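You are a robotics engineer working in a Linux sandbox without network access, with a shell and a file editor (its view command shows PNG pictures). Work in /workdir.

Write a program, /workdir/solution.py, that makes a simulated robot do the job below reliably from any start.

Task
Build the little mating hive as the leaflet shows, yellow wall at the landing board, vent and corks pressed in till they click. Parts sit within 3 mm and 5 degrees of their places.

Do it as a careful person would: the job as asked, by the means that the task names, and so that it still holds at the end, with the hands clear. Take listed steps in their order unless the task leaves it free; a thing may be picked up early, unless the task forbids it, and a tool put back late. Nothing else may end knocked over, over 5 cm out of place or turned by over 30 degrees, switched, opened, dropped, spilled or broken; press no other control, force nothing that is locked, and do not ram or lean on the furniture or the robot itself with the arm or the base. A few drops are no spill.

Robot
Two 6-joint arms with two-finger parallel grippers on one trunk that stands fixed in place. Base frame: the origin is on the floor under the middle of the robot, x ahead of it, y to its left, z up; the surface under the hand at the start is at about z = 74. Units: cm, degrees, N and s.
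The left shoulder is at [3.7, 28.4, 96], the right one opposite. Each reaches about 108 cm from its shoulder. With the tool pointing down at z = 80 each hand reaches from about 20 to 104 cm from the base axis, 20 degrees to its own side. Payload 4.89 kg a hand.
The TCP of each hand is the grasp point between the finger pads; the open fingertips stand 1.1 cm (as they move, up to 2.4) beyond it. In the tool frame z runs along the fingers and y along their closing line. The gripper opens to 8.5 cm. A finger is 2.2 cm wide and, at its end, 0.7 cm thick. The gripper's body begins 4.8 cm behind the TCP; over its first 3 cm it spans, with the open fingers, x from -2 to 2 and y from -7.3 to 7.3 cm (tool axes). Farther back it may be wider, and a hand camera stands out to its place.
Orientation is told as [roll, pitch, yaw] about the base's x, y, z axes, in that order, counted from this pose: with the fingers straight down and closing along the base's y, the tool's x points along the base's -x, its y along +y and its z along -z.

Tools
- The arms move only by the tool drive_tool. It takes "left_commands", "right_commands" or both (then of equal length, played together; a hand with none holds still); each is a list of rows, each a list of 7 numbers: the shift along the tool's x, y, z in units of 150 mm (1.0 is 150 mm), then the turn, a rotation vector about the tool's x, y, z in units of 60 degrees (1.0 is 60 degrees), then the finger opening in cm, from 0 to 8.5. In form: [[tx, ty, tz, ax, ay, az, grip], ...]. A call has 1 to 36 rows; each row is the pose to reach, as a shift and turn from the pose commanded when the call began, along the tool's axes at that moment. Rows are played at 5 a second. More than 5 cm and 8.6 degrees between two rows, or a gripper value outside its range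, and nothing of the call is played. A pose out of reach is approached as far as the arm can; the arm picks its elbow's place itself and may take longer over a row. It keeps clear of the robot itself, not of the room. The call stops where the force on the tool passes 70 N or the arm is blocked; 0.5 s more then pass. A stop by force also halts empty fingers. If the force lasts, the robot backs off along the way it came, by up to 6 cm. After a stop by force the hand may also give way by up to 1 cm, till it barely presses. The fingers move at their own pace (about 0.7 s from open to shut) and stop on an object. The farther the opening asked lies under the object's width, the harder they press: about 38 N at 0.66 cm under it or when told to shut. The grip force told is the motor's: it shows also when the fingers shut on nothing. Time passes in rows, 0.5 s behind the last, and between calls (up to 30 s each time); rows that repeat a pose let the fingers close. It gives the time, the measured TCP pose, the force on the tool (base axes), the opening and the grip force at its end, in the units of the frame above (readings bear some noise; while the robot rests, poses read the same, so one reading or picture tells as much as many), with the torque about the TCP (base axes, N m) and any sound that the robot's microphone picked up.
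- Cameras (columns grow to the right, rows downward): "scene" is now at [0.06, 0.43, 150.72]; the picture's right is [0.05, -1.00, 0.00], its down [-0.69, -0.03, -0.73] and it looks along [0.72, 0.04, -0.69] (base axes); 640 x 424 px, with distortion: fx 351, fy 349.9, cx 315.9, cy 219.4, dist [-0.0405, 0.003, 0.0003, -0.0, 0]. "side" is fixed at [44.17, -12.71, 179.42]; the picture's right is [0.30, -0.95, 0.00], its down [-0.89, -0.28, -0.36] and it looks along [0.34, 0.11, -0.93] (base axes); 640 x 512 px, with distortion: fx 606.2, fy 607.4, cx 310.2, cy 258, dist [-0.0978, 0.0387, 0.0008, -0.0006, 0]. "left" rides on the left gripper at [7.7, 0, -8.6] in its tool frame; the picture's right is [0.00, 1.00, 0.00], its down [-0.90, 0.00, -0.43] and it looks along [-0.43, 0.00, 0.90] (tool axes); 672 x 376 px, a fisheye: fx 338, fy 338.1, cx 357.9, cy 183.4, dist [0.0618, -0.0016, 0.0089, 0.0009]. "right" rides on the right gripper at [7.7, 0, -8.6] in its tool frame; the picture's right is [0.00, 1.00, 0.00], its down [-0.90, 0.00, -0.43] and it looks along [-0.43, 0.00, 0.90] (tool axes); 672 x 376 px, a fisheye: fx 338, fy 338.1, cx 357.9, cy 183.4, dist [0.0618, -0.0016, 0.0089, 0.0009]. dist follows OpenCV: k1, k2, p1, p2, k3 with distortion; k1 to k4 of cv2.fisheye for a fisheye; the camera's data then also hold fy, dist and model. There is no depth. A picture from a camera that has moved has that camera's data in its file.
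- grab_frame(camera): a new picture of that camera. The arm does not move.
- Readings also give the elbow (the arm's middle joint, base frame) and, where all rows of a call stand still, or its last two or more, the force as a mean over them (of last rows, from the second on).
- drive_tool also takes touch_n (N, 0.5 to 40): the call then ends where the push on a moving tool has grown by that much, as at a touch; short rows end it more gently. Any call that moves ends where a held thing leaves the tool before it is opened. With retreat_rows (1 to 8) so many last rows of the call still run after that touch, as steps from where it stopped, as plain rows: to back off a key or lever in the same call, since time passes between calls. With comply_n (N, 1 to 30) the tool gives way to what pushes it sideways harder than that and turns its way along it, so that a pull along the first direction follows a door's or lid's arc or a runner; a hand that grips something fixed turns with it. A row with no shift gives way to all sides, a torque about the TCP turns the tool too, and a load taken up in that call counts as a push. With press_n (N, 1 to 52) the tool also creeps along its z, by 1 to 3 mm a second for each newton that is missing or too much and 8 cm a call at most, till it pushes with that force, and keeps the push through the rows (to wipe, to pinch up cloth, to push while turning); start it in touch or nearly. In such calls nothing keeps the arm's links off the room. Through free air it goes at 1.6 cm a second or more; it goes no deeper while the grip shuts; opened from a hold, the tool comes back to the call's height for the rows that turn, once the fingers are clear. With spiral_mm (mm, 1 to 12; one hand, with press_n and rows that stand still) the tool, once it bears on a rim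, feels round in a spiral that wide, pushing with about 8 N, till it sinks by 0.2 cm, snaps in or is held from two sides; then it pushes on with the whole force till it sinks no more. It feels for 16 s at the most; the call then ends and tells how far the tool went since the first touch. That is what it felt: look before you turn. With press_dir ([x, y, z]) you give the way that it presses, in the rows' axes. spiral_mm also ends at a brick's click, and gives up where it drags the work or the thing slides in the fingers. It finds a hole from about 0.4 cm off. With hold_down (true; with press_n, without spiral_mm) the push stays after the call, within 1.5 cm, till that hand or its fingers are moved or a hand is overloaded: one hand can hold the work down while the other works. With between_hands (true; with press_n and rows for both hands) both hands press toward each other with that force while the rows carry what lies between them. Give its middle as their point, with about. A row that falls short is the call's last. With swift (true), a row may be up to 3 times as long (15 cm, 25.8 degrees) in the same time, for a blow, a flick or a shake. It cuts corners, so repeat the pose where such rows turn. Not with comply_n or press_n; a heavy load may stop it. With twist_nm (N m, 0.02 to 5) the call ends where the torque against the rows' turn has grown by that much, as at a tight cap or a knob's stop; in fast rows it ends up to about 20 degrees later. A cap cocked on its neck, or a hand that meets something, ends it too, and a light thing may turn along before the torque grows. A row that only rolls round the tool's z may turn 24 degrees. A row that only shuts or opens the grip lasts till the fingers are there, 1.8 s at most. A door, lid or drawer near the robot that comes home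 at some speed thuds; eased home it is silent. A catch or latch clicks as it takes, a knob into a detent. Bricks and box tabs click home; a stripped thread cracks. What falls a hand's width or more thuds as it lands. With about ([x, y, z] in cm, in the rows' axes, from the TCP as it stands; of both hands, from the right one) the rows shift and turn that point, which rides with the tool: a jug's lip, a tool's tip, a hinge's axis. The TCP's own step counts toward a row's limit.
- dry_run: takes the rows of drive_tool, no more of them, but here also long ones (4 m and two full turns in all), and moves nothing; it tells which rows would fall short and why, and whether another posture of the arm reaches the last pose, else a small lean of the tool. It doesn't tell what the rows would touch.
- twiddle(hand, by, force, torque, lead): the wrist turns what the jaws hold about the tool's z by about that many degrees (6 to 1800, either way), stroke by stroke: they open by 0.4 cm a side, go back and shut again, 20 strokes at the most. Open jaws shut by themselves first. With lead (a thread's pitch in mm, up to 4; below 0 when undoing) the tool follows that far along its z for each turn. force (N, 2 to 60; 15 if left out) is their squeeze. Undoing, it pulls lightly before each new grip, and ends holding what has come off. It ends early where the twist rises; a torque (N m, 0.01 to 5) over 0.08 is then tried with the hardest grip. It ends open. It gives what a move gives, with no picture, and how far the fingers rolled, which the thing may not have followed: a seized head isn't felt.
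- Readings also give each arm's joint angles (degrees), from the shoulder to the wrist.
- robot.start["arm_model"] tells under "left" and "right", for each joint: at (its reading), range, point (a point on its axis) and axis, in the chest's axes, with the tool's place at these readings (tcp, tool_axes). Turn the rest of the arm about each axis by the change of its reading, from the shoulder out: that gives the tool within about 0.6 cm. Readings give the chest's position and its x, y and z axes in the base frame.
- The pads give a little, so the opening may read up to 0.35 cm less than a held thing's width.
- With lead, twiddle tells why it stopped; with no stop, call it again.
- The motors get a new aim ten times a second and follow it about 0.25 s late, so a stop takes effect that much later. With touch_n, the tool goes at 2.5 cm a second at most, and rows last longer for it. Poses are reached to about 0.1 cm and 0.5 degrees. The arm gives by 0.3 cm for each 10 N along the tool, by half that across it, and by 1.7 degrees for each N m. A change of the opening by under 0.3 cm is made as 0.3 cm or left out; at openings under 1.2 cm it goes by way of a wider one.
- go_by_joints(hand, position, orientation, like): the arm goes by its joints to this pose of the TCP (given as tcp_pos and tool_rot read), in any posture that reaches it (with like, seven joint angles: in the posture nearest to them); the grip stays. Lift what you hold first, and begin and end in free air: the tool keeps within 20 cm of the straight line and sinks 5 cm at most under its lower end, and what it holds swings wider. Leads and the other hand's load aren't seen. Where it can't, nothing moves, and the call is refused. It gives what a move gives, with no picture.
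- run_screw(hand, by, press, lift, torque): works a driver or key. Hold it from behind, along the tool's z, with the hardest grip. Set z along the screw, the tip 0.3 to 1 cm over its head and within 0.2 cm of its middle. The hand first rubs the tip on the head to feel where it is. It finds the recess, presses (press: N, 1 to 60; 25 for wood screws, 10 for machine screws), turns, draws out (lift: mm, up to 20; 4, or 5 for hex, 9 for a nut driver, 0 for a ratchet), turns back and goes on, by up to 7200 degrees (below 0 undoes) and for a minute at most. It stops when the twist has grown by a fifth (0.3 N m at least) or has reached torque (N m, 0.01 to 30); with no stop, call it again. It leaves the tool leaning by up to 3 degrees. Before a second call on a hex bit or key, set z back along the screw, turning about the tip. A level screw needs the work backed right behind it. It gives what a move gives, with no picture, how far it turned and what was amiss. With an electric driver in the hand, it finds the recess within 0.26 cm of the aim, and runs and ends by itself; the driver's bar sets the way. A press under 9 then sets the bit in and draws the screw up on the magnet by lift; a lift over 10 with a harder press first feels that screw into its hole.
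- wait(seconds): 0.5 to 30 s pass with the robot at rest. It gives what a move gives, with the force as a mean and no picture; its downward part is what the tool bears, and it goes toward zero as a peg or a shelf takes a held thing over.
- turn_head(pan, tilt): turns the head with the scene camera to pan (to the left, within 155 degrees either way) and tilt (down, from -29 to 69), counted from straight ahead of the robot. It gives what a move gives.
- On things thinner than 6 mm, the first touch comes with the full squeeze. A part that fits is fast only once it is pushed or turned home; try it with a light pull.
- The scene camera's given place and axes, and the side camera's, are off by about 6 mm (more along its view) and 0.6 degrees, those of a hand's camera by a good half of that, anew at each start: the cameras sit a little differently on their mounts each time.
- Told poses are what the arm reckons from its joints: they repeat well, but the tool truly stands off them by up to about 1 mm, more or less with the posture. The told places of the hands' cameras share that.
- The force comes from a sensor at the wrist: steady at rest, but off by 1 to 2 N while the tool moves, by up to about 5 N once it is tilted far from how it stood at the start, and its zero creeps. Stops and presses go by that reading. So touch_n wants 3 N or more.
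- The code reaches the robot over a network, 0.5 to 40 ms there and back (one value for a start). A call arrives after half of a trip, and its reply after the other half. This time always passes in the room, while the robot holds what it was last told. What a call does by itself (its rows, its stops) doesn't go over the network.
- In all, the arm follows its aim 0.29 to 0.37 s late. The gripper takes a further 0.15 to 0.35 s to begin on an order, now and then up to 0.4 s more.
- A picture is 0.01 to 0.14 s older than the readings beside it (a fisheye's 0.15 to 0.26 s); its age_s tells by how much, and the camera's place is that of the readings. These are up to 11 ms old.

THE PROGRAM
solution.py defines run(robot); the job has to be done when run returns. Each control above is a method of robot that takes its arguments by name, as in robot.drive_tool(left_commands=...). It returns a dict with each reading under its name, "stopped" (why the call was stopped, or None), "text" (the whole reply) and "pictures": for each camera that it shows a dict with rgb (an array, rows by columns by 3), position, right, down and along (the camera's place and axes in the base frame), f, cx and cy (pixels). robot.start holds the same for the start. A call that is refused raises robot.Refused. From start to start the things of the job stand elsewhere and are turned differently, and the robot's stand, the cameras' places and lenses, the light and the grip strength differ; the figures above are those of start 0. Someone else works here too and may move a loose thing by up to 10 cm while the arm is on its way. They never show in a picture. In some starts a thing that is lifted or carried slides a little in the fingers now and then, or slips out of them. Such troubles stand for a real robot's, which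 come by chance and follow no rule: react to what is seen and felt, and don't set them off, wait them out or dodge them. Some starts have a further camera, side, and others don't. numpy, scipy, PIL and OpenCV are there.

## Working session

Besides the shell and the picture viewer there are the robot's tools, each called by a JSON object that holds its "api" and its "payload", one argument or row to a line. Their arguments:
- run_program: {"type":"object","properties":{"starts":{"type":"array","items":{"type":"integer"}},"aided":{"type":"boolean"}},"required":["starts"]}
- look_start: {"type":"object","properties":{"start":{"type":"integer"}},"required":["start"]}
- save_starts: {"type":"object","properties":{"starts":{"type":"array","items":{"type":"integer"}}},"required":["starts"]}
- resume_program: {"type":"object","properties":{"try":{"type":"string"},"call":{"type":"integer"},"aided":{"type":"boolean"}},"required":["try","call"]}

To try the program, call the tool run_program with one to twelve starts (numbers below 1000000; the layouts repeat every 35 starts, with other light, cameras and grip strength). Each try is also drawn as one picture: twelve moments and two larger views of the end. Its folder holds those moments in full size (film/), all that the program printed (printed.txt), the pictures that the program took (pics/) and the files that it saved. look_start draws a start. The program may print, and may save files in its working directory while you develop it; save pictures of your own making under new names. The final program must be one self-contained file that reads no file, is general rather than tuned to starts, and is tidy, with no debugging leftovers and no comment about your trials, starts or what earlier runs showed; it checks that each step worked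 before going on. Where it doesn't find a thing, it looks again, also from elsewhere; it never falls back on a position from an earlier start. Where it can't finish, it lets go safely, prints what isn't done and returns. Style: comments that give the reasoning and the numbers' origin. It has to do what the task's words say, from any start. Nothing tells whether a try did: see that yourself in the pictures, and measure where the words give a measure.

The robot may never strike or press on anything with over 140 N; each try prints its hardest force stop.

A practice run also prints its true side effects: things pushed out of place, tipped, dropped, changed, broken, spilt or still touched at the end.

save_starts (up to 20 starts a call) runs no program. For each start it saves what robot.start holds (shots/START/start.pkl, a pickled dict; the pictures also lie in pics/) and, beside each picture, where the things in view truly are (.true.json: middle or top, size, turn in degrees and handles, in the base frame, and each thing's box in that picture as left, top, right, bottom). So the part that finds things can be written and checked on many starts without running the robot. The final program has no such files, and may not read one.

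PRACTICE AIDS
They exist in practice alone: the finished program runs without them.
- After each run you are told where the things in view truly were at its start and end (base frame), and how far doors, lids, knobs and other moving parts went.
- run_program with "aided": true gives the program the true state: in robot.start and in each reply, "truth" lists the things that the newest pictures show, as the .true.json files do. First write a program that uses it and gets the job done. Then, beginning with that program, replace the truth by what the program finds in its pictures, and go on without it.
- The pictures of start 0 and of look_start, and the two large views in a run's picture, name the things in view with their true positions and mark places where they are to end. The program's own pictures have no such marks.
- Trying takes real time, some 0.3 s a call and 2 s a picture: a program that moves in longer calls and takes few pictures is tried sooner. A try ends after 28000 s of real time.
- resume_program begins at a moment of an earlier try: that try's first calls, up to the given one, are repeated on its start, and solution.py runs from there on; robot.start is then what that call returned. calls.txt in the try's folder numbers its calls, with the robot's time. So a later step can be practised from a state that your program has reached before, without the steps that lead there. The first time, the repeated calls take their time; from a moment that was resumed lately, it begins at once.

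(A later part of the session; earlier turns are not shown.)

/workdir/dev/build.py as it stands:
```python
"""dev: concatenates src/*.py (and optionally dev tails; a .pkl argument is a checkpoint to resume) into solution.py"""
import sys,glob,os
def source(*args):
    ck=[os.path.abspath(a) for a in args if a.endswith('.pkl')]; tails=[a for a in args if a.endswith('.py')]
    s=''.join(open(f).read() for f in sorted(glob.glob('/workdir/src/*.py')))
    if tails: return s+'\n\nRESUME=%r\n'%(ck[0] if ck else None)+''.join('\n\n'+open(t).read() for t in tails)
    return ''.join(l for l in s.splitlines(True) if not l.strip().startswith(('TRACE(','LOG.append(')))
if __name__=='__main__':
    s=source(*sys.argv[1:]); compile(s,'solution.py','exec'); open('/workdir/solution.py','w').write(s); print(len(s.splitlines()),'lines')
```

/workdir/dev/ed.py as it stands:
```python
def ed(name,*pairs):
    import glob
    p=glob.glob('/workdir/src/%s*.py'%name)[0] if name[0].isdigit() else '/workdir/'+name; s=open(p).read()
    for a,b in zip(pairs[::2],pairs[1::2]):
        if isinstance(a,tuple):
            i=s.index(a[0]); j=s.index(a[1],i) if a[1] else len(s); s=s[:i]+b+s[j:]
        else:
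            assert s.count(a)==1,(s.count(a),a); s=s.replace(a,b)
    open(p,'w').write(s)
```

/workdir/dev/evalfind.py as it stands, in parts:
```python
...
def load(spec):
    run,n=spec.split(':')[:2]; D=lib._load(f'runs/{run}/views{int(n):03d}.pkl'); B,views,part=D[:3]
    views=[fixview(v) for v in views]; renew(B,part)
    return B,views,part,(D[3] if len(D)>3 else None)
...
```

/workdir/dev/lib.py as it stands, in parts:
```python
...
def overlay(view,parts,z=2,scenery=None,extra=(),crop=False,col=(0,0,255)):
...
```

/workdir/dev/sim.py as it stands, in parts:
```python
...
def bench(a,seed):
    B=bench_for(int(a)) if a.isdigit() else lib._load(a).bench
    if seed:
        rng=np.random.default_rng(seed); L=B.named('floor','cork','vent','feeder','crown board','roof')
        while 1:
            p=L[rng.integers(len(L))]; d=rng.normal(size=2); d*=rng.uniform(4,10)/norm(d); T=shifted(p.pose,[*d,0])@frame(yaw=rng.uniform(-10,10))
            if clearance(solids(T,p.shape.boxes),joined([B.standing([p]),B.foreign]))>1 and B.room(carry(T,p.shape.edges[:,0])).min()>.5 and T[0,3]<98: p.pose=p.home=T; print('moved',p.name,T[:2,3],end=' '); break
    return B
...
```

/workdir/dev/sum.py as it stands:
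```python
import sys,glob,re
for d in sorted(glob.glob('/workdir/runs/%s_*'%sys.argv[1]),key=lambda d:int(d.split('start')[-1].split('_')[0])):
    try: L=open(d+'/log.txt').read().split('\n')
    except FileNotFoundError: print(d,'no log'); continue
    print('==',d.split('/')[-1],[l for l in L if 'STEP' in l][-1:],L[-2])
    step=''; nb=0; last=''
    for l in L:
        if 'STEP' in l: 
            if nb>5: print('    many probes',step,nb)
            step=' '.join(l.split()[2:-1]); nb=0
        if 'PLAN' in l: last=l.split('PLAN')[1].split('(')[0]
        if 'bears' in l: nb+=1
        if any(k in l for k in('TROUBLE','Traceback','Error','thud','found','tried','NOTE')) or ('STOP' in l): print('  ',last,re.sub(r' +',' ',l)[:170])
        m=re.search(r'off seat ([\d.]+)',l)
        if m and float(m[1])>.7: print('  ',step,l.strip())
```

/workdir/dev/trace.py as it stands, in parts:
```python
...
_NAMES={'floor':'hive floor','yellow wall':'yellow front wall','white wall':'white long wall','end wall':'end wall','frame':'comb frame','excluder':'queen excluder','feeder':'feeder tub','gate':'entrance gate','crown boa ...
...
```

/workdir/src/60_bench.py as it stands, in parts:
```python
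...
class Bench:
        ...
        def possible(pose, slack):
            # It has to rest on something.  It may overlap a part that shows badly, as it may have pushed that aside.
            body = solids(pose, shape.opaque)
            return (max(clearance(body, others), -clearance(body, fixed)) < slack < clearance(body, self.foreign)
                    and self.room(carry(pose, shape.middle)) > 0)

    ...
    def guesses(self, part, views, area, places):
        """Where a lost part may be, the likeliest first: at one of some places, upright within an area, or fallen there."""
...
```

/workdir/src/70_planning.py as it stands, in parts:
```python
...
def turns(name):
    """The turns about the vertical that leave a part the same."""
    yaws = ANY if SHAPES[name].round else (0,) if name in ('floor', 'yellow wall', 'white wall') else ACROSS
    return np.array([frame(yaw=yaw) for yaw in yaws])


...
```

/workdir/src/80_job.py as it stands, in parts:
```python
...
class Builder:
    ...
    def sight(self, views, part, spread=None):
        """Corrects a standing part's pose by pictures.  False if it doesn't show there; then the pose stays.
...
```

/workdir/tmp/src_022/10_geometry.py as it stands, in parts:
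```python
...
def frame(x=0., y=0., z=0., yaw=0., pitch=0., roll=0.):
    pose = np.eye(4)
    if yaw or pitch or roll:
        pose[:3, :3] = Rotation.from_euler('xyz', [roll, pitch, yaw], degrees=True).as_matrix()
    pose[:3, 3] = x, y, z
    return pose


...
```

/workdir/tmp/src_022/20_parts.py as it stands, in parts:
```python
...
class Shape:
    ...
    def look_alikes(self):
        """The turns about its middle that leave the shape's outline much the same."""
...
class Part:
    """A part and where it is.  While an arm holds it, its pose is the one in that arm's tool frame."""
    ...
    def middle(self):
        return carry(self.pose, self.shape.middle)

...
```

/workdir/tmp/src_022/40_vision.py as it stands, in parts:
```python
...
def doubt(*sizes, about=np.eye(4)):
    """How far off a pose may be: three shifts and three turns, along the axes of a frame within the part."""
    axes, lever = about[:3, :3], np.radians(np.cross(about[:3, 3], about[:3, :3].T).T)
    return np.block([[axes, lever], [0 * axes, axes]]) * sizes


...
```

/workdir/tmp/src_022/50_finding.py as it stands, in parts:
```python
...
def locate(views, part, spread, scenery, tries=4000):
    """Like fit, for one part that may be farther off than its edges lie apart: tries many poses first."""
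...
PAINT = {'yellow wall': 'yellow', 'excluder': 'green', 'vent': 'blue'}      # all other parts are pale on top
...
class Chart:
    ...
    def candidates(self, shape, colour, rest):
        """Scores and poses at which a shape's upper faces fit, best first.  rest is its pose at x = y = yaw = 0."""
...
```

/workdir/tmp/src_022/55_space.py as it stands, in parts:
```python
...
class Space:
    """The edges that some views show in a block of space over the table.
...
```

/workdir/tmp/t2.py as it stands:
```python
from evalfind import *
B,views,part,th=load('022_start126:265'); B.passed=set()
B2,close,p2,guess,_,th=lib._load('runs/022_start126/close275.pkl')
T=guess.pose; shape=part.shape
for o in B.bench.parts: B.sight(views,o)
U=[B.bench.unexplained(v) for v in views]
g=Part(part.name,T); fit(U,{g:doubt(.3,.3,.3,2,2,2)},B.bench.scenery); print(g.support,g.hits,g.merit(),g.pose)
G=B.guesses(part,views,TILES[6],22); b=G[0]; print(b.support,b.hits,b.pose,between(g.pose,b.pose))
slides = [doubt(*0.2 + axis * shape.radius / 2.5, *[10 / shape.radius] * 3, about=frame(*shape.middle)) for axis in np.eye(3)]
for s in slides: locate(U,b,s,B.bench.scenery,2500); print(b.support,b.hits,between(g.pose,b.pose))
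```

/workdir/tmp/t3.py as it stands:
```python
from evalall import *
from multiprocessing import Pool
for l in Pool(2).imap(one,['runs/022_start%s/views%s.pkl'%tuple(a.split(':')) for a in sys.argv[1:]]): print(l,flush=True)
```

```bash
cd /workdir && cat > tmp/e3.py <<'E'
from ed import ed
ed('60',
("        poses = (pose for pose in Space(","        for there in leaning:\n"),
'''        def polished(guesses, count):
            # A fit may have caught on the wrong ones of some parallel edges, or lie far off along its right ones.
            slides = [doubt(*0.2 + axis * shape.radius / 2.5, *[10 / shape.radius] * 3, about=frame(*shape.middle)) for axis in np.eye(3)]
            for there, wider in itertools.product(guesses[:count], [1.4 * spread, *slides, 1.4 * spread]):
                locate(views, there, wider, self.scenery, 2500)
            return guesses

        poses = (pose for pose in Space(self, views, *area, PAINT.get(name, 'pale')).candidates(shape) if possible(pose, 1.2))
        rough = polished(distinct(ranked(map(guess, [*hints, *itertools.islice(poses, 8)])), 1.0), 2)
        leaning = polished(ranked(guess(there.pose @ turn) for there in rough[:3] for turn in shape.look_alikes()), 4)
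        leaning, square = [there for there in ranked(leaning) if possible(there.pose, 0.7)][:12], []
''',
'''def distinct(guesses, distance):''','''def ranked(guesses):
    return sorted(guesses, key=Part.merit, reverse=True)


def distinct(guesses, distance):''',
"return sorted(standing + square + leaning, key=Part.merit, reverse=True)","return ranked(standing + square + leaning)")
ed('80',"distinct(found + sorted(guesses, key=Part.merit, reverse=True), 3.0)","distinct(found + ranked(guesses), 3.0)")
ed('70',"    variants, ranked = turns(part.name), []","    variants, options = turns(part.name), []",
"        ranked += [(total","        options += [(total","    ranked.sort(key","    options.sort(key","range(0, len(ranked), 60)","range(0, len(options), 60)","in ranked[batch:","in options[batch:")
E
./py tmp/e3.py; ./py tmp/t3.py 122:064 122:453 124:049 124:580 125:236 126:051 126:247; ./py tmp/t2.py | tail -7
```

```text
BAD 022_start122:064 floor t35 [s0.68 h2264 e3.0/1] [s0.21 h525 e13.2/88]
BAD 022_start122:453 excluder t19 [s0.36 h132 e8.0/63] [s0.33 h131 e4.2/56]
BAD 022_start124:049 floor t30 [s0.24 h587 e6.2/1] [s0.15 h280 e3.8/10]
BAD 022_start124:580 frame t19 [s0.35 h111 e1.2/75] [s0.25 h84 e3.2/0]
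BAD 022_start125:236 yellow wall t22 [s0.43 h508 e0.7/117] [s0.17 h156 e5.6/107]
BAD 022_start126:051 feeder t16 [s0.39 h133 e1.8/31] [s0.01 h3 e12.3/90]
BAD 022_start126:247 white wall t19 [s0.39 h103 e20.0/12] [s0.07 h50 e13.3/88]
0.6779793496993461 967.1375423461172 [[ -0.02   0.01   1.    81.74]
 [ -0.76  -0.65  -0.01 -18.96]
 [  0.65  -0.76   0.02  81.61]
 [  0.     0.     0.     1.  ]] [ 0.  0.  0. -0.  0. -0.]
0.6790790766602325 973.1203168541131 [-0.   -0.01 -0.   -0.04  0.01 -0.02]
0.6788189657456307 967.9958451532693 [ 0. -0. -0. -0. -0.  0.]
0.6776112578097048 966.6124592655439 [ 0.  0. -0.  0.  0. -0.]
```

```bash
cd /workdir && cat > tmp/t4.py <<'E'
from evalfind import *
rows=[]
for a in sys.argv[1:]:
    r,n=a.split(':'); B,views,part,th=load('022_start%s:%s'%(r,n)); c=part.middle()[:2]; B.passed=set()
    for o in B.bench.parts: B.sight(views,o)
    G=B.guesses(part,views,c,22)
    print(a,c,len(views),G[0].middle(),[(x['centre'],x['tilt']) for x in th if x['name']==lib._NAMES[part.name]])
    rows.append(np.hstack([cv2.resize(overlay(v,G[:1],z=1,scenery=B.bench.scenery),(504,282),interpolation=cv2.INTER_AREA) for v in (views*3)[:3]]))
cv2.imwrite('tmp/g1.png',np.vstack(rows))
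E
./py tmp/t4.py 124:049 125:236 126:051 126:247
```

```text
124:049 [76.63  4.73] 4 [79.61 27.28 82.09] [([75.4, 25.2, 85.6], 90)]
125:236 [ 84.12 -10.35] 4 [ 84.44 -11.23  79.22] [([84.4, -10.6, 78.9], 32)]
126:051 [66.41  1.55] 4 [ 67.44 -13.23  78.1 ] [([69.1, -11.6, 78.4], 90)]
126:247 [ 76.58 -23.02] 4 [ 91.18 -38.06  85.22] [([86.6, -18.9, 81.7], 88)]
```

View /workdir/tmp/g1.png

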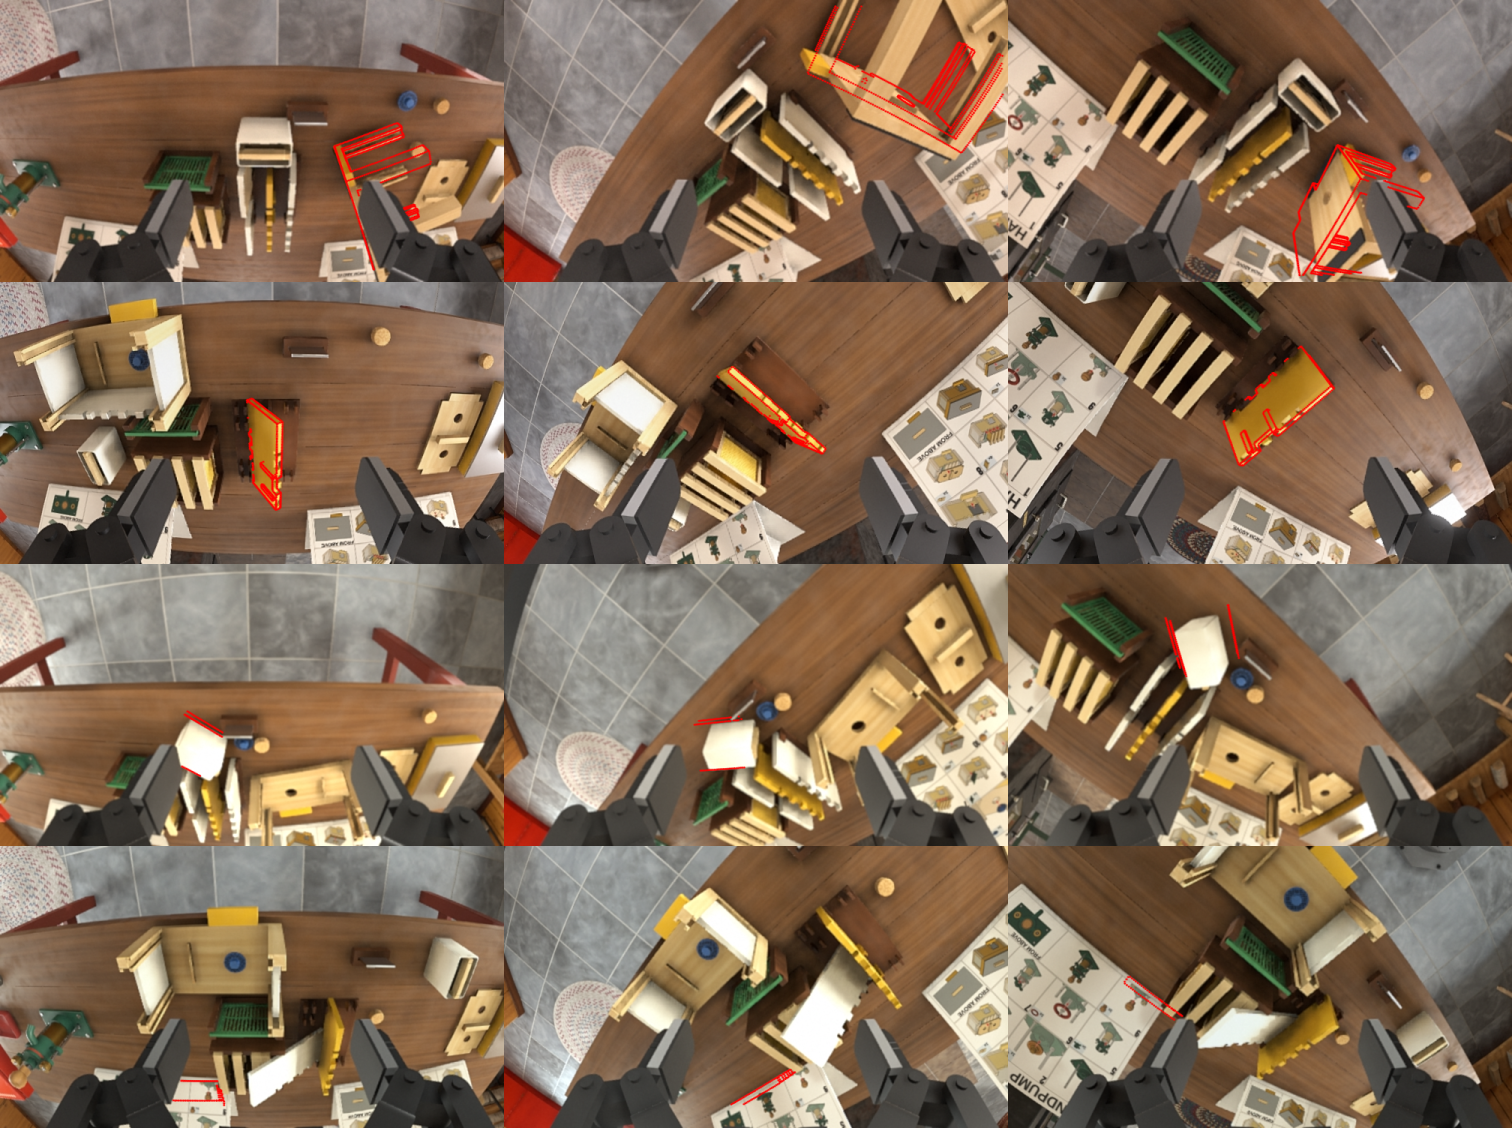

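```bash
cd /workdir && (./py dev/sim.py 0 3 9 14 22 > tmp/o0.txt 2>&1 &); ./py dev/simfall.py $(ls tmp/falls/*_1[0-9].pkl | awk 'NR%14==0') 2>&1 | cut -c1-150; cat tmp/o0.txt | cut -c1-200; ./py dev/build.py dev/trace.py
```

```text
ok cork_31_16_11 [70 3 75] 0 3s gr0.4
ok crownboard_24_15_10 [76 15 82] 76 7s Pl3.8 gl0.1
ok endwall_24_5_10 [89 10 79] 90 3s Pl4.8 gl0.5
FAIL endwall_8_5_11 [101 -7 75] 90 4s the end wall is lost, or lies 
ok feeder_10_8_11 [80 -2 79] 0 1s gr0.2
ok feeder_8_9_11 [ 63 -28 78] 79 6s Pl5.9 gr0.1
ok frame_10_11_10 [ 70 -30 86] 42 3s Pr1.8 gr1.1
ok gate_24_8_10 [79 23 75] 90 11s Pl18.2 ->90 Pr6.6 gr0.8 gl1.4
ok roof_31_18_10 [81 36 77] 0 1s gl1.6
ok vent_31_3_10 [66 5 75] 0 3s gr0.2
FAIL whitewall_4_5_10 [65 -5 79] 141 45s Pl22.8 ->90 Pl7.7 ->90 Pl7.7 ->90 Pl7.7 ->90 Pl7.7 ->90 Pl7.7 ->90 Pl7.7 ->90 things are still out of order P
ok yellowwall_8_7_10 [82 -6 76] 111 6s Pl11.5 gl0.1
3 ok 31s floor:l0/0.0 site (66.00 11.00 74.00 y-90.0) 16s gate:l17 d2.3/0.8 exclu:r0 d0.5/0.5 frame:r0 d0.5/1.3 frame:r0 d0.5/0.8 frame:r0 d0.5/0.7 frame:r0 d0.5/0.4
9 ok 18s feede:r0/0.1 floor:l0/0.1 site (71.00 -26.50 74.00 y-90.0) 8s gate:r17 d2.3/0.7 exclu:r0 d0.5/0.5 frame:r15 d0.5/1.3 frame:r15 d0.5/1.2 frame:r15 d0.5/1.2 frame:r15 d0.5/0.9
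2413 lines
```

{"api": "run_program", "payload": {
  "starts": [128,129,130,131,132,133,134,135,136,137,138,139],
  "aided": true
}}

```text
start 128: the program ran to its end; ended at 1905 s after 880 calls; force stops 0; side effects: none; picture: runs/023_start128/film.png
truly, at the start (base frame, cm): hive floor middle [81.5, 25.0, 80.9], turned 72.0 degrees; yellow front wall middle [84.2, 4.7, 79.3], turned 180.0 degrees; white long wall middle [84.2, 8.9, 79.3], turned -180.0 degrees; end wall middle [77.8, 0.1, 79.3], turned -90.0 degrees; end wall middle [90.6, 0.1, 79.3], turned -90.0 degrees; comb frame middle [87.0, -6.8, 80.0], turned -90.0 degrees; comb frame middle [87.0, -10.4, 80.0], turned -90.0 degrees; comb frame middle [87.0, -14.0, 80.0], turned -90.0 degrees; comb frame middle [87.0, -17.6, 80.0], turned -90.0 degrees; queen excluder middle [75.8, -12.2, 79.4], turned 0.0 degrees; feeder tub middle [62.6, -1.0, 78.7], turned 1.0 degrees; entrance gate middle [65.2, 11.0, 77.2], turned -90.0 degrees; crown board middle [86.4, 47.3, 75.1], turned -1.0 degrees; hive roof middle [73.5, 64.3, 76.9], turned -6.0 degrees; vent insert middle [65.4, 28.8, 75.0], turned -103.0 degrees; cork stopper middle [63.5, 44.7, 75.0], turned 124.0 degrees
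truly, at the end (base frame, cm): hive floor middle [64.5, -14.6, 80.9], turned -90.0 degrees; yellow front wall middle [59.9, -14.6, 80.4], turned -90.0 degrees; white long wall middle [71.7, -14.6, 80.4], turned -90.0 degrees; end wall middle [66.0, -25.1, 80.4], turned -90.0 degrees; end wall middle [66.0, -4.1, 80.4], turned -90.0 degrees; comb frame middle [65.9, -6.3, 81.0], turned -90.0 degrees; comb frame middle [66.0, -9.5, 81.0], turned -90.0 degrees; comb frame middle [66.0, -12.7, 81.0], turned -90.0 degrees; comb frame middle [66.0, -16.0, 81.0], turned -90.0 degrees; queen excluder middle [66.0, -18.4, 80.4], turned -89.0 degrees; feeder tub middle [65.9, -22.0, 80.3], turned 90.0 degrees; entrance gate middle [59.5, -11.3, 78.4], turned -90.0 degrees; crown board middle [66.1, -14.6, 86.3], turned -90.0 degrees; hive roof middle [66.0, -14.5, 87.7], turned -90.0 degrees; vent insert middle [66.0, -11.2, 75.9], turned -103.0 degrees; cork stopper middle [66.1, -19.6, 86.3], turned 122.0 degrees
the feeder does not go in
the feeder does not go in
the feeder is not where it should be

start 129: the program ran to its end; ended at 1355 s after 597 calls; force stops 0; side effects: none; picture: runs/023_start129/film.png
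truly, at the start (base frame, cm): hive floor middle [80.7, 6.7, 80.9], turned -85.0 degrees; yellow front wall middle [84.2, -15.3, 79.3], turned -180.0 degrees; white long wall middle [84.2, -11.1, 79.3], turned -180.0 degrees; end wall middle [77.8, -19.9, 79.3], turned -90.0 degrees; end wall middle [90.6, -19.9, 79.3], turned -90.0 degrees; comb frame middle [87.0, -26.8, 80.0], turned -90.0 degrees; comb frame middle [87.0, -30.4, 80.0], turned -90.0 degrees; comb frame middle [87.0, -34.0, 80.0], turned -90.0 degrees; comb frame middle [87.0, -37.6, 80.0], turned -90.0 degrees; queen excluder middle [75.8, -32.2, 79.4], turned 0.0 degrees; feeder tub middle [64.9, -21.4, 78.7], turned 171.0 degrees; entrance gate middle [65.2, -9.0, 77.2], turned -90.0 degrees; crown board middle [84.2, 26.9, 75.1], turned 0.0 degrees; hive roof middle [81.5, 44.3, 76.9], turned 3.0 degrees; vent insert middle [67.1, 1.2, 75.0], turned -63.0 degrees; cork stopper middle [66.2, 20.2, 75.0], turned 137.0 degrees
truly, at the end (base frame, cm): hive floor middle [72.1, 8.0, 80.9], turned -180.0 degrees; yellow front wall middle [72.1, 12.6, 80.4], turned -180.0 degrees; white long wall middle [72.1, 0.8, 80.4], turned -180.0 degrees; end wall middle [61.6, 6.5, 80.4], turned 0.0 degrees; end wall middle [82.7, 6.6, 80.4], turned 0.0 degrees; comb frame middle [80.3, 6.5, 81.0], turned 0.0 degrees; comb frame middle [77.1, 6.5, 81.0], turned 0.0 degrees; comb frame middle [73.9, 6.4, 81.0], turned 0.0 degrees; comb frame middle [70.7, 6.5, 81.0], turned 0.0 degrees; queen excluder middle [68.2, 6.5, 80.4], turned 0.0 degrees; feeder tub middle [64.6, 6.5, 80.3], turned -179.0 degrees; entrance gate middle [75.5, 13.0, 78.4], turned 0.0 degrees; crown board middle [72.2, 6.4, 86.3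], turned 0.0 degrees; hive roof middle [72.2, 6.6, 87.7], turned 0.0 degrees; vent insert middle [75.5, 6.5, 75.9], turned -67.0 degrees; cork stopper middle [67.2, 6.4, 86.3], turned 168.0 degrees
the floor is not where it should be
the part slipped out of the right hand
the part slipped out of the right hand

start 130: the program ran to its end; ended at 1219 s after 539 calls; force stops 0; side effects: none; picture: runs/023_start130/film.png
truly, at the start (base frame, cm): hive floor middle [82.6, 15.9, 80.9], turned -87.0 degrees; yellow front wall middle [84.2, -5.3, 79.3], turned 180.0 degrees; white long wall middle [84.2, -1.1, 79.3], turned -180.0 degrees; end wall middle [77.8, -9.9, 79.3], turned -90.0 degrees; end wall middle [90.6, -9.9, 79.3], turned -90.0 degrees; comb frame middle [87.0, -16.8, 80.0], turned -90.0 degrees; comb frame middle [87.0, -20.4, 80.0], turned -90.0 degrees; comb frame middle [87.0, -24.0, 80.0], turned -90.0 degrees; comb frame middle [87.0, -27.6, 80.0], turned -90.0 degrees; queen excluder middle [75.8, -22.2, 79.4], turned 0.0 degrees; feeder tub middle [66.4, -18.3, 78.7], turned 99.0 degrees; entrance gate middle [65.2, 1.0, 77.2], turned -90.0 degrees; crown board middle [79.7, 36.0, 75.1], turned 0.0 degrees; hive roof middle [79.8, 54.0, 76.9], turned 3.0 degrees; vent insert middle [66.6, 12.0, 75.0], turned -110.0 degrees; cork stopper middle [68.3, 19.1, 75.0], turned -70.0 degrees
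truly, at the end (base frame, cm): hive floor middle [64.6, -26.6, 80.9], turned -89.0 degrees; yellow front wall middle [60.0, -26.6, 80.4], turned -89.0 degrees; white long wall middle [71.8, -26.6, 80.4], turned -89.0 degrees; end wall middle [66.2, -37.0, 80.4], turned -89.0 degrees; end wall middle [66.0, -16.0, 80.4], turned -90.0 degrees; comb frame middle [66.1, -18.4, 81.0], turned -90.0 degrees; comb frame middle [66.1, -21.6, 81.0], turned -90.0 degrees; comb frame middle [66.1, -24.7, 81.0], turned -90.0 degrees; comb frame middle [66.1, -27.9, 81.0], turned -90.0 degrees; queen excluder middle [66.1, -30.4, 80.4], turned -90.0 degrees; feeder tub middle [66.2, -34.0, 80.3], turned 91.0 degrees; entrance gate middle [59.6, -23.2, 78.4], turned -89.0 degrees; crown board middle [66.2, -26.6, 86.3], turned -89.0 degrees; hive roof middle [66.2, -26.5, 87.7], turned -89.0 degrees; vent insert middle [66.1, -23.1, 75.9], turned -109.0 degrees; cork stopper middle [66.2, -31.6, 86.3], turned -71.0 degrees

start 131: the program ran to its end; ended at 1238 s after 545 calls; force stops 0; side effects: none; picture: runs/023_start131/film.png
truly, at the start (base frame, cm): hive floor middle [80.2, 12.8, 80.9], turned -6.0 degrees; yellow front wall middle [84.2, -10.3, 79.3], turned 180.0 degrees; white long wall middle [84.2, -6.1, 79.3], turned -180.0 degrees; end wall middle [77.8, -14.9, 79.3], turned -90.0 degrees; end wall middle [90.6, -14.9, 79.3], turned -90.0 degrees; comb frame middle [87.0, -21.8, 80.0], turned -90.0 degrees; comb frame middle [87.0, -25.4, 80.0], turned -90.0 degrees; comb frame middle [87.0, -29.0, 80.0], turned -90.0 degrees; comb frame middle [87.0, -32.6, 80.0], turned -90.0 degrees; queen excluder middle [75.8, -27.2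, 79.4], turned 0.0 degrees; feeder tub middle [63.4, -23.6, 78.7], turned -34.0 degrees; entrance gate middle [65.2, -4.0, 77.2], turned -90.0 degrees; crown board middle [84.1, 31.4, 75.1], turned 4.0 degrees; hive roof middle [80.0, 50.0, 76.9], turned 173.0 degrees; vent insert middle [69.0, -10.2, 75.0], turned -88.0 degrees; cork stopper middle [67.8, 26.9, 75.0], turned -165.0 degrees
truly, at the end (base frame, cm): hive floor middle [64.4, -32.5, 80.9], turned -90.0 degrees; yellow front wall middle [59.9, -32.6, 80.4], turned -90.0 degrees; white long wall middle [71.7, -32.6, 80.4], turned -90.0 degrees; end wall middle [65.9, -43.0, 80.4], turned -90.0 degrees; end wall middle [66.0, -22.0, 80.4], turned -90.0 degrees; comb frame middle [65.9, -34.0, 81.0], turned -89.0 degrees; comb frame middle [66.0, -24.4, 81.0], turned -90.0 degrees; comb frame middle [66.0, -27.6, 81.0], turned -90.0 degrees; comb frame middle [65.9, -30.8, 81.0], turned -89.0 degrees; queen excluder middle [66.0, -36.4, 80.4], turned 90.0 degrees; feeder tub middle [65.9, -40.0, 80.3], turned -90.0 degrees; entrance gate middle [59.5, -29.2, 78.4], turned -90.0 degrees; crown board middle [66.0, -32.6, 86.3], turned 90.0 degrees; hive roof middle [65.9, -32.5, 87.7], turned 90.0 degrees; vent insert middle [65.9, -29.1, 75.9], turned -89.0 degrees; cork stopper middle [66.0, -37.6, 86.3], turned 131.0 degrees

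start 132: the program ran to its end; ended at 1481 s after 663 calls; force stops 0; side effects: none; picture: runs/023_start132/film.png
truly, at the start (base frame, cm): hive floor middle [79.0, 20.1, 80.9], turned -103.0 degrees; yellow front wall middle [84.2, -0.3, 79.3], turned 180.0 degrees; white long wall middle [84.2, 3.9, 79.3], turned -180.0 degrees; end wall middle [77.8, -4.9, 79.3], turned -90.0 degrees; end wall middle [90.6, -4.9, 79.3], turned -90.0 degrees; comb frame middle [87.0, -11.8, 80.0], turned -90.0 degrees; comb frame middle [87.0, -15.4, 80.0], turned -90.0 degrees; comb frame middle [87.0, -19.0, 80.0], turned -90.0 degrees; comb frame middle [87.0, -22.6, 80.0], turned -90.0 degrees; queen excluder middle [75.8, -17.2, 79.4], turned 0.0 degrees; feeder tub middle [66.1, -20.5, 78.7], turned -27.0 degrees; entrance gate middle [65.2, 6.0, 77.2], turned -90.0 degrees; crown board middle [83.8, 41.4, 75.1], turned 1.0 degrees; hive roof middle [78.8, 58.6, 76.9], turned -1.0 degrees; vent insert middle [63.1, 22.4, 75.0], turned -54.0 degrees; cork stopper middle [63.2, 45.4, 75.0], turned 36.0 degrees
truly, at the end (base frame, cm): hive floor middle [71.3, 22.9, 80.9], turned 0.0 degrees; yellow front wall middle [71.3, 18.4, 80.4], turned 0.0 degrees; white long wall middle [71.3, 30.1, 80.4], turned 0.0 degrees; end wall middle [81.8, 24.5, 80.4], turned 180.0 degrees; end wall middle [60.8, 24.5, 80.4], turned 0.0 degrees; comb frame middle [63.1, 24.4, 81.0], turned 0.0 degrees; comb frame middle [66.3, 24.4, 81.0], turned 0.0 degrees; comb frame middle [69.5, 24.4, 81.0], turned 0.0 degrees; comb frame middle [72.7, 24.3, 81.0], turned 0.0 degrees; queen excluder middle [75.1, 24.5, 80.4], turned 0.0 degrees; feeder tub middle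 [78.6, 24.5, 80.3], turned 0.0 degrees; entrance gate middle [67.9, 18.0, 78.4], turned 0.0 degrees; crown board middle [71.3, 24.5, 86.3], turned 0.0 degrees; hive roof middle [71.4, 24.6, 87.7], turned 0.0 degrees; vent insert middle [67.9, 24.4, 75.9], turned -55.0 degrees; cork stopper middle [66.3, 24.5, 86.3], turned 35.0 degrees
the end wall sits off its place
the end wall sits off its place
the end wall sits off its place

start 133: the program ran to its end; ended at 1274 s after 565 calls; force stops 0; side effects: none; picture: runs/023_start133/film.png
truly, at the start (base frame, cm): hive floor middle [80.9, 14.2, 80.9], turned -84.0 degrees; yellow front wall middle [84.2, -5.3, 79.3], turned 180.0 degrees; white long wall middle [82.2, -1.1, 79.3], turned 180.0 degrees; end wall middle [77.8, -9.9, 79.3], turned -90.0 degrees; end wall middle [90.6, -9.9, 79.3], turned -90.0 degrees; comb frame middle [87.0, -16.8, 80.0], turned -90.0 degrees; comb frame middle [87.0, -20.4, 80.0], turned -90.0 degrees; comb frame middle [87.0, -24.0, 80.0], turned -90.0 degrees; comb frame middle [87.0, -27.6, 80.0], turned -90.0 degrees; queen excluder middle [75.8, -22.2, 79.4], turned 0.0 degrees; feeder tub middle [67.8, -29.3, 78.7], turned -165.0 degrees; entrance gate middle [65.2, 1.0, 77.2], turned -90.0 degrees; crown board middle [84.2, 36.9, 75.1], turned 0.0 degrees; hive roof middle [81.1, 54.0, 76.9], turned 0.0 degrees; vent insert middle [66.8, 28.9, 75.0], turned 97.0 degrees; cork stopper middle [63.4, 41.8, 75.0], turned -169.0 degrees
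truly, at the end (base frame, cm): hive floor middle [64.6, -29.6, 80.9], turned -90.0 degrees; yellow front wall middle [60.0, -29.6, 80.4], turned -90.0 degrees; white long wall middle [71.7, -29.6, 80.4], turned -90.0 degrees; end wall middle [66.1, -40.0, 80.4], turned -90.0 degrees; end wall middle [66.1, -19.1, 80.4], turned -90.0 degrees; comb frame middle [66.1, -31.0, 81.0], turned -90.0 degrees; comb frame middle [66.1, -21.4, 81.0], turned -90.0 degrees; comb frame middle [66.1, -24.6, 81.0], turned -90.0 degrees; comb frame middle [66.1, -27.8, 81.0], turned -90.0 degrees; queen excluder middle [66.0, -33.4, 80.4], turned 90.0 degrees; feeder tub middle [66.1, -37.1, 80.3], turned -90.0 degrees; entrance gate middle [59.6, -26.2, 78.4], turned -90.0 degrees; crown board middle [66.2, -29.5, 86.3], turned -90.0 degrees; hive roof middle [66.0, -29.5, 87.7], turned -90.0 degrees; vent insert middle [66.1, -26.2, 75.9], turned 70.0 degrees; cork stopper middle [66.2, -24.5, 86.3], turned -166.0 degrees
the part slipped out of the left hand

start 134: the program ran to its end; ended at 1189 s after 535 calls; force stops 0; side effects: none; picture: runs/023_start134/film.png
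truly, at the start (base frame, cm): hive floor middle [82.0, 6.0, 80.9], turned -90.0 degrees; yellow front wall middle [84.2, -15.3, 79.3], turned 180.0 degrees; white long wall middle [84.2, -11.1, 79.3], turned -180.0 degrees; end wall middle [77.8, -19.9, 79.3], turned -90.0 degrees; end wall middle [90.6, -19.9, 79.3], turned -90.0 degrees; comb frame middle [87.0, -26.8, 80.0], turned -90.0 degrees; comb frame middle [87.0, -30.4, 80.0], turned -90.0 degrees; comb frame middle [87.0, -34.0, 80.0], turned -90.0 degrees; comb frame middle [87.0, -37.6, 80.0], turned -90.0 degrees; queen excluder middle [75.8, -32.2, 79.4], turned 0.0 degrees; feeder tub middle [65.9, -23.5, 78.7], turned 76.0 degrees; entrance gate middle [65.2, -9.0, 77.2], turned -90.0 degrees; crown board middle [85.4, 26.7, 75.1], turned -5.0 degrees; hive roof middle [80.3, 44.5, 76.9], turned 5.0 degrees; vent insert middle [66.2, 0.4, 75.0], turned 106.0 degrees; cork stopper middle [97.5, 15.5, 75.0], turned -47.0 degrees
truly, at the end (base frame, cm): hive floor middle [64.6, 10.9, 80.9], turned -91.0 degrees; yellow front wall middle [60.0, 11.0, 80.4], turned -91.0 degrees; white long wall middle [71.8, 10.7, 80.4], turned -91.0 degrees; end wall middle [65.9, 0.3, 80.4], turned -91.0 degrees; end wall middle [66.3, 21.3, 80.4], turned -91.0 degrees; comb frame middle [66.3, 19.0, 81.0], turned -91.0 degrees; comb frame middle [66.2, 15.9, 81.0], turned -91.0 degrees; comb frame middle [66.1, 12.7, 81.0], turned -91.0 degrees; comb frame middle [66.0, 9.4, 81.0], turned -91.0 degrees; queen excluder middle [66.0, 7.0, 80.4], turned 89.0 degrees; feeder tub middle [66.0, 3.5, 80.3], turned 89.0 degrees; entrance gate middle [59.7, 14.4, 78.4], turned -91.0 degrees; crown board middle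 [66.0, 11.0, 86.3], turned -91.0 degrees; hive roof middle [66.0, 10.9, 87.7], turned -91.0 degrees; vent insert middle [66.1, 14.3, 75.9], turned 137.0 degrees; cork stopper middle [66.1, 16.0, 86.3], turned -46.0 degrees

start 135: the program ran to its end; ended at 1283 s after 552 calls; force stops 0; side effects: none; picture: runs/023_start135/film.png
truly, at the start (base frame, cm): hive floor middle [85.2, 19.0, 80.9], turned -80.0 degrees; yellow front wall middle [84.2, -0.3, 79.3], turned -180.0 degrees; white long wall middle [84.2, 3.9, 79.3], turned -180.0 degrees; end wall middle [77.8, -4.9, 79.3], turned -90.0 degrees; end wall middle [90.6, -4.9, 79.3], turned -90.0 degrees; comb frame middle [87.0, -11.8, 80.0], turned -90.0 degrees; comb frame middle [87.0, -15.4, 80.0], turned -90.0 degrees; comb frame middle [87.0, -19.0, 80.0], turned -90.0 degrees; comb frame middle [87.0, -22.6, 80.0], turned -90.0 degrees; queen excluder middle [75.8, -17.2, 79.4], turned 0.0 degrees; feeder tub middle [65.3, 17.2, 78.7], turned -45.0 degrees; entrance gate middle [65.2, 6.0, 77.2], turned -90.0 degrees; crown board middle [82.5, 41.2, 75.1], turned 1.0 degrees; hive roof middle [78.3, 59.0, 76.9], turned -6.0 degrees; vent insert middle [66.3, 31.1, 75.0], turned 129.0 degrees; cork stopper middle [60.4, 40.3, 75.0], turned -23.0 degrees
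truly, at the end (base frame, cm): hive floor middle [64.4, -20.6, 80.9], turned -90.0 degrees; yellow front wall middle [59.8, -20.6, 80.4], turned -90.0 degrees; white long wall middle [71.6, -20.6, 80.4], turned -90.0 degrees; end wall middle [66.0, -31.0, 80.4], turned -90.0 degrees; end wall middle [65.9, -10.1, 80.4], turned -90.0 degrees; comb frame middle [65.9, -12.3, 81.0], turned -90.0 degrees; comb frame middle [65.9, -15.5, 81.0], turned -90.0 degrees; comb frame middle [65.9, -18.8, 81.0], turned -90.0 degrees; comb frame middle [65.9, -22.0, 81.0], turned -90.0 degrees; queen excluder middle [65.8, -24.5, 80.4], turned 90.0 degrees; feeder tub middle [66.0, -28.0, 80.3], turned -90.0 degrees; entrance gate middle [59.5, -17.1, 78.4], turned 90.0 degrees; crown board middle [66.0, -20.6, 86.3], turned 90.0 degrees; hive roof middle [66.0, -20.4, 87.7], turned -90.0 degrees; vent insert middle [65.9, -17.2, 75.9], turned 129.0 degrees; cork stopper middle [66.0, -25.6, 86.3], turned -23.0 degrees
the part slipped out of the right hand
the part slipped out of the left hand

start 136: the program ran to its end; ended at 1206 s after 548 calls; force stops 0; side effects: none; picture: runs/023_start136/film.png
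truly, at the start (base frame, cm): hive floor middle [86.1, 9.9, 80.9], turned -104.0 degrees; yellow front wall middle [84.2, -10.3, 79.3], turned 180.0 degrees; white long wall middle [84.2, -6.1, 79.3], turned -180.0 degrees; end wall middle [77.8, -14.9, 79.3], turned -90.0 degrees; end wall middle [90.6, -14.9, 79.3], turned -90.0 degrees; comb frame middle [87.0, -21.8, 80.0], turned -90.0 degrees; comb frame middle [87.0, -25.4, 80.0], turned -90.0 degrees; comb frame middle [87.0, -29.0, 80.0], turned -90.0 degrees; comb frame middle [87.0, -32.6, 80.0], turned -90.0 degrees; queen excluder middle [75.8, -27.2, 79.4], turned 0.0 degrees; feeder tub middle [67.1, -27.5, 78.7], turned -8.0 degrees; entrance gate middle [65.2, -4.0, 77.2], turned -90.0 degrees; crown board middle [83.2, 31.5, 75.1], turned 0.0 degrees; hive roof middle [83.1, 48.9, 76.9], turned -5.0 degrees; vent insert middle [65.8, 33.5, 75.0], turned -56.0 degrees; cork stopper middle [62.5, 14.4, 75.0], turned 114.0 degrees
truly, at the end (base frame, cm): hive floor middle [74.7, 10.8, 80.9], turned -80.0 degrees; yellow front wall middle [70.2, 10.0, 80.4], turned -80.0 degrees; white long wall middle [81.8, 12.1, 80.4], turned -80.0 degrees; end wall middle [78.1, 0.8, 80.4], turned -80.0 degrees; end wall middle [74.3, 21.4, 80.4], turned -80.0 degrees; comb frame middle [74.8, 19.1, 81.0], turned -80.0 degrees; comb frame middle [75.2, 16.0, 81.0], turned -80.0 degrees; comb frame middle [75.9, 12.8, 81.0], turned -80.0 degrees; comb frame middle [76.5, 9.8, 81.0], turned -80.0 degrees; queen excluder middle [76.8, 7.4, 80.4], turned -80.0 degrees; feeder tub middle [77.5, 3.7, 80.3], turned -80.0 degrees; entrance gate middle [69.2, 13.4, 78.4], turned -80.0 degrees; crown board middle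 [76.2, 11.1, 86.3], turned 100.0 degrees; hive roof middle [76.1, 11.2, 87.7], turned -80.0 degrees; vent insert middle [75.5, 14.4, 75.9], turned -47.0 degrees; cork stopper middle [75.3, 16.1, 86.3], turned 127.0 degrees

start 137: the program ran to its end; ended at 1210 s after 543 calls; force stops 0; side effects: none; picture: runs/023_start137/film.png
truly, at the start (base frame, cm): hive floor middle [81.0, 21.4, 80.9], turned -93.0 degrees; yellow front wall middle [84.2, -0.3, 79.3], turned -180.0 degrees; white long wall middle [84.2, 3.9, 79.3], turned -180.0 degrees; end wall middle [77.8, -4.9, 79.3], turned -90.0 degrees; end wall middle [90.6, -4.9, 79.3], turned -90.0 degrees; comb frame middle [87.0, -11.8, 80.0], turned -90.0 degrees; comb frame middle [87.0, -15.4, 80.0], turned -90.0 degrees; comb frame middle [87.0, -19.0, 80.0], turned -90.0 degrees; comb frame middle [87.0, -22.6, 80.0], turned -90.0 degrees; queen excluder middle [75.8, -17.2, 79.4], turned 0.0 degrees; feeder tub middle [67.4, -22.6, 78.7], turned -155.0 degrees; entrance gate middle [65.2, 6.0, 77.2], turned -90.0 degrees; crown board middle [83.0, 41.5, 75.1], turned 0.0 degrees; hive roof middle [80.3, 59.0, 76.9], turned -2.0 degrees; vent insert middle [61.1, 34.3, 75.0], turned 93.0 degrees; cork stopper middle [64.7, 41.0, 75.0], turned 173.0 degrees
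truly, at the end (base frame, cm): hive floor middle [64.7, -23.7, 80.9], turned -90.0 degrees; yellow front wall middle [60.1, -23.7, 80.4], turned -90.0 degrees; white long wall middle [71.9, -23.7, 80.4], turned -90.0 degrees; end wall middle [66.3, -34.2, 80.4], turned -90.0 degrees; end wall middle [66.2, -13.2, 80.4], turned -90.0 degrees; comb frame middle [66.1, -25.1, 81.0], turned -90.0 degrees; comb frame middle [66.2, -15.5, 81.0], turned -90.0 degrees; comb frame middle [66.1, -18.7, 81.0], turned -90.0 degrees; comb frame middle [66.1, -21.9, 81.0], turned -90.0 degrees; queen excluder middle [66.1, -27.5, 80.4], turned 90.0 degrees; feeder tub middle [66.1, -31.3, 80.3], turned -90.0 degrees; entrance gate middle [59.7, -20.2, 78.4], turned -90.0 degrees; crown board middle [66.2, -23.6, 86.3], turned -90.0 degrees; hive roof middle [66.3, -23.5, 87.7], turned -90.0 degrees; vent insert middle [66.2, -20.2, 75.9], turned 92.0 degrees; cork stopper middle [66.3, -18.6, 86.3], turned 174.0 degrees

start 138: the program ran to its end; ended at 1182 s after 527 calls; force stops 0; side effects: none; picture: runs/023_start138/film.png
truly, at the start (base frame, cm): hive floor middle [86.4, 13.3, 80.9], turned -86.0 degrees; yellow front wall middle [84.2, -5.3, 79.3], turned 180.0 degrees; white long wall middle [84.2, -1.1, 79.3], turned -180.0 degrees; end wall middle [77.8, -9.9, 79.3], turned -90.0 degrees; end wall middle [90.6, -9.9, 79.3], turned -90.0 degrees; comb frame middle [87.0, -16.8, 80.0], turned -90.0 degrees; comb frame middle [87.0, -20.4, 80.0], turned -90.0 degrees; comb frame middle [87.0, -24.0, 80.0], turned -90.0 degrees; comb frame middle [87.0, -27.6, 80.0], turned -90.0 degrees; queen excluder middle [75.8, -22.2, 79.4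], turned 0.0 degrees; feeder tub middle [86.1, -36.8, 78.7], turned 124.0 degrees; entrance gate middle [65.2, 1.0, 77.2], turned -90.0 degrees; crown board middle [89.3, 33.7, 75.1], turned 2.0 degrees; hive roof middle [80.6, 54.1, 76.9], turned -5.0 degrees; vent insert middle [66.3, 41.7, 75.0], turned -1.0 degrees; cork stopper middle [64.0, 26.5, 75.0], turned -85.0 degrees
truly, at the end (base frame, cm): hive floor middle [64.5, -29.4, 80.9], turned -90.0 degrees; yellow front wall middle [59.9, -29.3, 80.4], turned -90.0 degrees; white long wall middle [71.7, -29.4, 80.4], turned -90.0 degrees; end wall middle [66.0, -40.0, 80.4], turned -90.0 degrees; end wall middle [66.0, -19.0, 80.4], turned -90.0 degrees; comb frame middle [66.0, -30.7, 81.0], turned -90.0 degrees; comb frame middle [66.0, -21.1, 81.0], turned -90.0 degrees; comb frame middle [66.0, -24.3, 81.0], turned -90.0 degrees; comb frame middle [66.0, -27.5, 81.0], turned -90.0 degrees; queen excluder middle [66.0, -33.2, 80.4], turned 90.0 degrees; feeder tub middle [66.0, -36.7, 80.3], turned 90.0 degrees; entrance gate middle [59.6, -26.0, 78.4], turned -90.0 degrees; crown board middle [66.1, -29.5, 86.3], turned 90.0 degrees; hive roof middle [66.2, -29.3, 87.7], turned -90.0 degrees; vent insert middle [66.0, -26.0, 75.9], turned -2.0 degrees; cork stopper middle [66.1, -34.5, 86.3], turned -91.0 degrees

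start 139: the program ran to its end; ended at 1283 s after 556 calls; force stops 0; side effects: none; picture: runs/023_start139/film.png
truly, at the start (base frame, cm): hive floor middle [83.9, 8.8, 80.9], turned -4.0 degrees; yellow front wall middle [84.2, -15.3, 79.3], turned 180.0 degrees; white long wall middle [84.2, -11.1, 79.3], turned -180.0 degrees; end wall middle [77.8, -19.9, 79.3], turned -90.0 degrees; end wall middle [90.6, -19.9, 79.3], turned -90.0 degrees; comb frame middle [87.0, -26.8, 80.0], turned -90.0 degrees; comb frame middle [87.0, -30.4, 80.0], turned -90.0 degrees; comb frame middle [87.0, -34.0, 80.0], turned -90.0 degrees; comb frame middle [87.0, -37.6, 80.0], turned -90.0 degrees; queen excluder middle [75.8, -32.2, 79.4], turned 0.0 degrees; feeder tub middle [66.6, -19.7, 78.7], turned 37.0 degrees; entrance gate middle [65.2, -9.0, 77.2], turned -90.0 degrees; crown board middle [85.3, 26.8, 75.1], turned 0.0 degrees; hive roof middle [81.8, 43.1, 76.9], turned -2.0 degrees; vent insert middle [77.4, -5.0, 75.0], turned -88.0 degrees; cork stopper middle [66.3, 29.0, 75.0], turned -157.0 degrees
truly, at the end (base frame, cm): hive floor middle [71.1, 8.0, 80.9], turned 0.0 degrees; yellow front wall middle [71.1, 3.5, 80.4], turned 0.0 degrees; white long wall middle [71.2, 15.2, 80.4], turned 0.0 degrees; end wall middle [81.7, 9.5, 80.4], turned 180.0 degrees; end wall middle [60.6, 9.5, 80.4], turned 0.0 degrees; comb frame middle [63.0, 9.6, 81.0], turned 0.0 degrees; comb frame middle [66.2, 9.6, 81.0], turned 0.0 degrees; comb frame middle [69.3, 9.6, 81.0], turned 0.0 degrees; comb frame middle [72.5, 9.7, 81.0], turned 0.0 degrees; queen excluder middle [75.0, 9.5, 80.4], turned 0.0 degrees; feeder tub middle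 [78.4, 9.6, 80.3], turned 0.0 degrees; entrance gate middle [67.7, 3.1, 78.4], turned 0.0 degrees; crown board middle [71.1, 9.6, 86.3], turned 0.0 degrees; hive roof middle [71.2, 9.7, 87.7], turned 0.0 degrees; vent insert middle [67.7, 9.5, 75.9], turned -90.0 degrees; cork stopper middle [76.1, 9.5, 86.3], turned -158.0 degrees
the part slipped out of the right hand
```

```bash
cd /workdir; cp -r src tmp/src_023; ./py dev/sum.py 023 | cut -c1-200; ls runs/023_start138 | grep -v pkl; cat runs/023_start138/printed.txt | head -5
```

```text
== 023_start128 ['848 STEP 15 roof t=2478'] 880 END t=2558
    feeder  367 TROUBLE the feeder does not go in
    feeder  522 TROUBLE the feeder does not go in
    feeder  559 TROUBLE the feeder is not where it should be
    many probes 6 feeder 86
== 023_start129 ['567 STEP 15 roof t=1803'] 597 END t=1874
    floor   64 TROUBLE the floor is not where it should be
    many probes 2 end wall 6
    white wall  184 STOP stopped in row 6 (right hand): the held thing left the tool; the commanded pose is now the measured one
    white wall  184 TROUBLE the part slipped out of the right hand
    feeder  288 STOP stopped in row 5 (right hand): the held thing left the tool; the commanded pose is now the measured one
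    feeder  288 TROUBLE the part slipped out of the right hand
== 023_start130 ['507 STEP 15 roof t=1558'] 539 END t=1642
   2 end wall 145    off seat 0.77 end wall TRUE [ 0.  -0.1  0. ] yaw 0.0 tilt 0
== 023_start131 ['512 STEP 15 roof t=1657'] 545 END t=1742
== 023_start132 ['632 STEP 15 roof t=1886'] 663 END t=1971
   1 end wall 117    off seat 1.24 end wall TRUE [0. 0. 0.] yaw 0.0 tilt 0
    end wall  117 TROUBLE the end wall sits off its place
   1 end wall 165    off seat 1.15 end wall TRUE [0. 0. 0.] yaw 0.0 tilt 0
    end wall  165 TROUBLE the end wall sits off its place
   1 end wall 213    off seat 2.29 end wall TRUE [0. 0. 0.] yaw 0.0 tilt 0
    end wall  213 TROUBLE the end wall sits off its place
== 023_start133 ['527 STEP 15 roof t=1648'] 565 END t=1770
   2 end wall 143    off seat 0.73 end wall TRUE [0. 0. 0.] yaw 0.0 tilt 0
    crown board  449 STOP stopped in row 5 (left hand): the held thing left the tool; the commanded pose is now the measured one
    crown board  449 TROUBLE the part slipped out of the left hand
== 023_start134 ['504 STEP 15 roof t=1624'] 535 END t=1713
== 023_start135 ['519 STEP 15 roof t=1725'] 552 END t=1828
   2 end wall 129    off seat 0.71 end wall TRUE [-0.  0.  0.] yaw 0.0 tilt 0
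    feeder  224 STOP stopped in row 12 (right hand): the held thing left the tool; the commanded pose is now the measured one
    feeder  224 TROUBLE the part slipped out of the right hand
    crown board  442 STOP stopped in row 5 (left hand): the held thing left the tool; the commanded pose is now the measured one
    crown board  442 TROUBLE the part slipped out of the left hand
== 023_start136 ['518 STEP 15 roof t=1576'] 548 END t=1660
== 023_start137 ['512 STEP 15 roof t=1616'] 543 END t=1701
== 023_start138 ['496 STEP 15 roof t=1618'] 527 END t=1714
== 023_start139 ['524 STEP 15 roof t=1653'] 556 END t=1756
   1 end wall 111    off seat 0.71 end wall TRUE [ 0.  -0.1  0. ] yaw 0.0 tilt 0
    cork  487 STOP stopped in row 17 (right hand): the held thing left the tool; the commanded pose is now the measured one
    cork  487 TROUBLE the part slipped out of the right hand
calls.txt
film
film.png
log.txt
pics
printed.txt
replies.txt
solution.py
```

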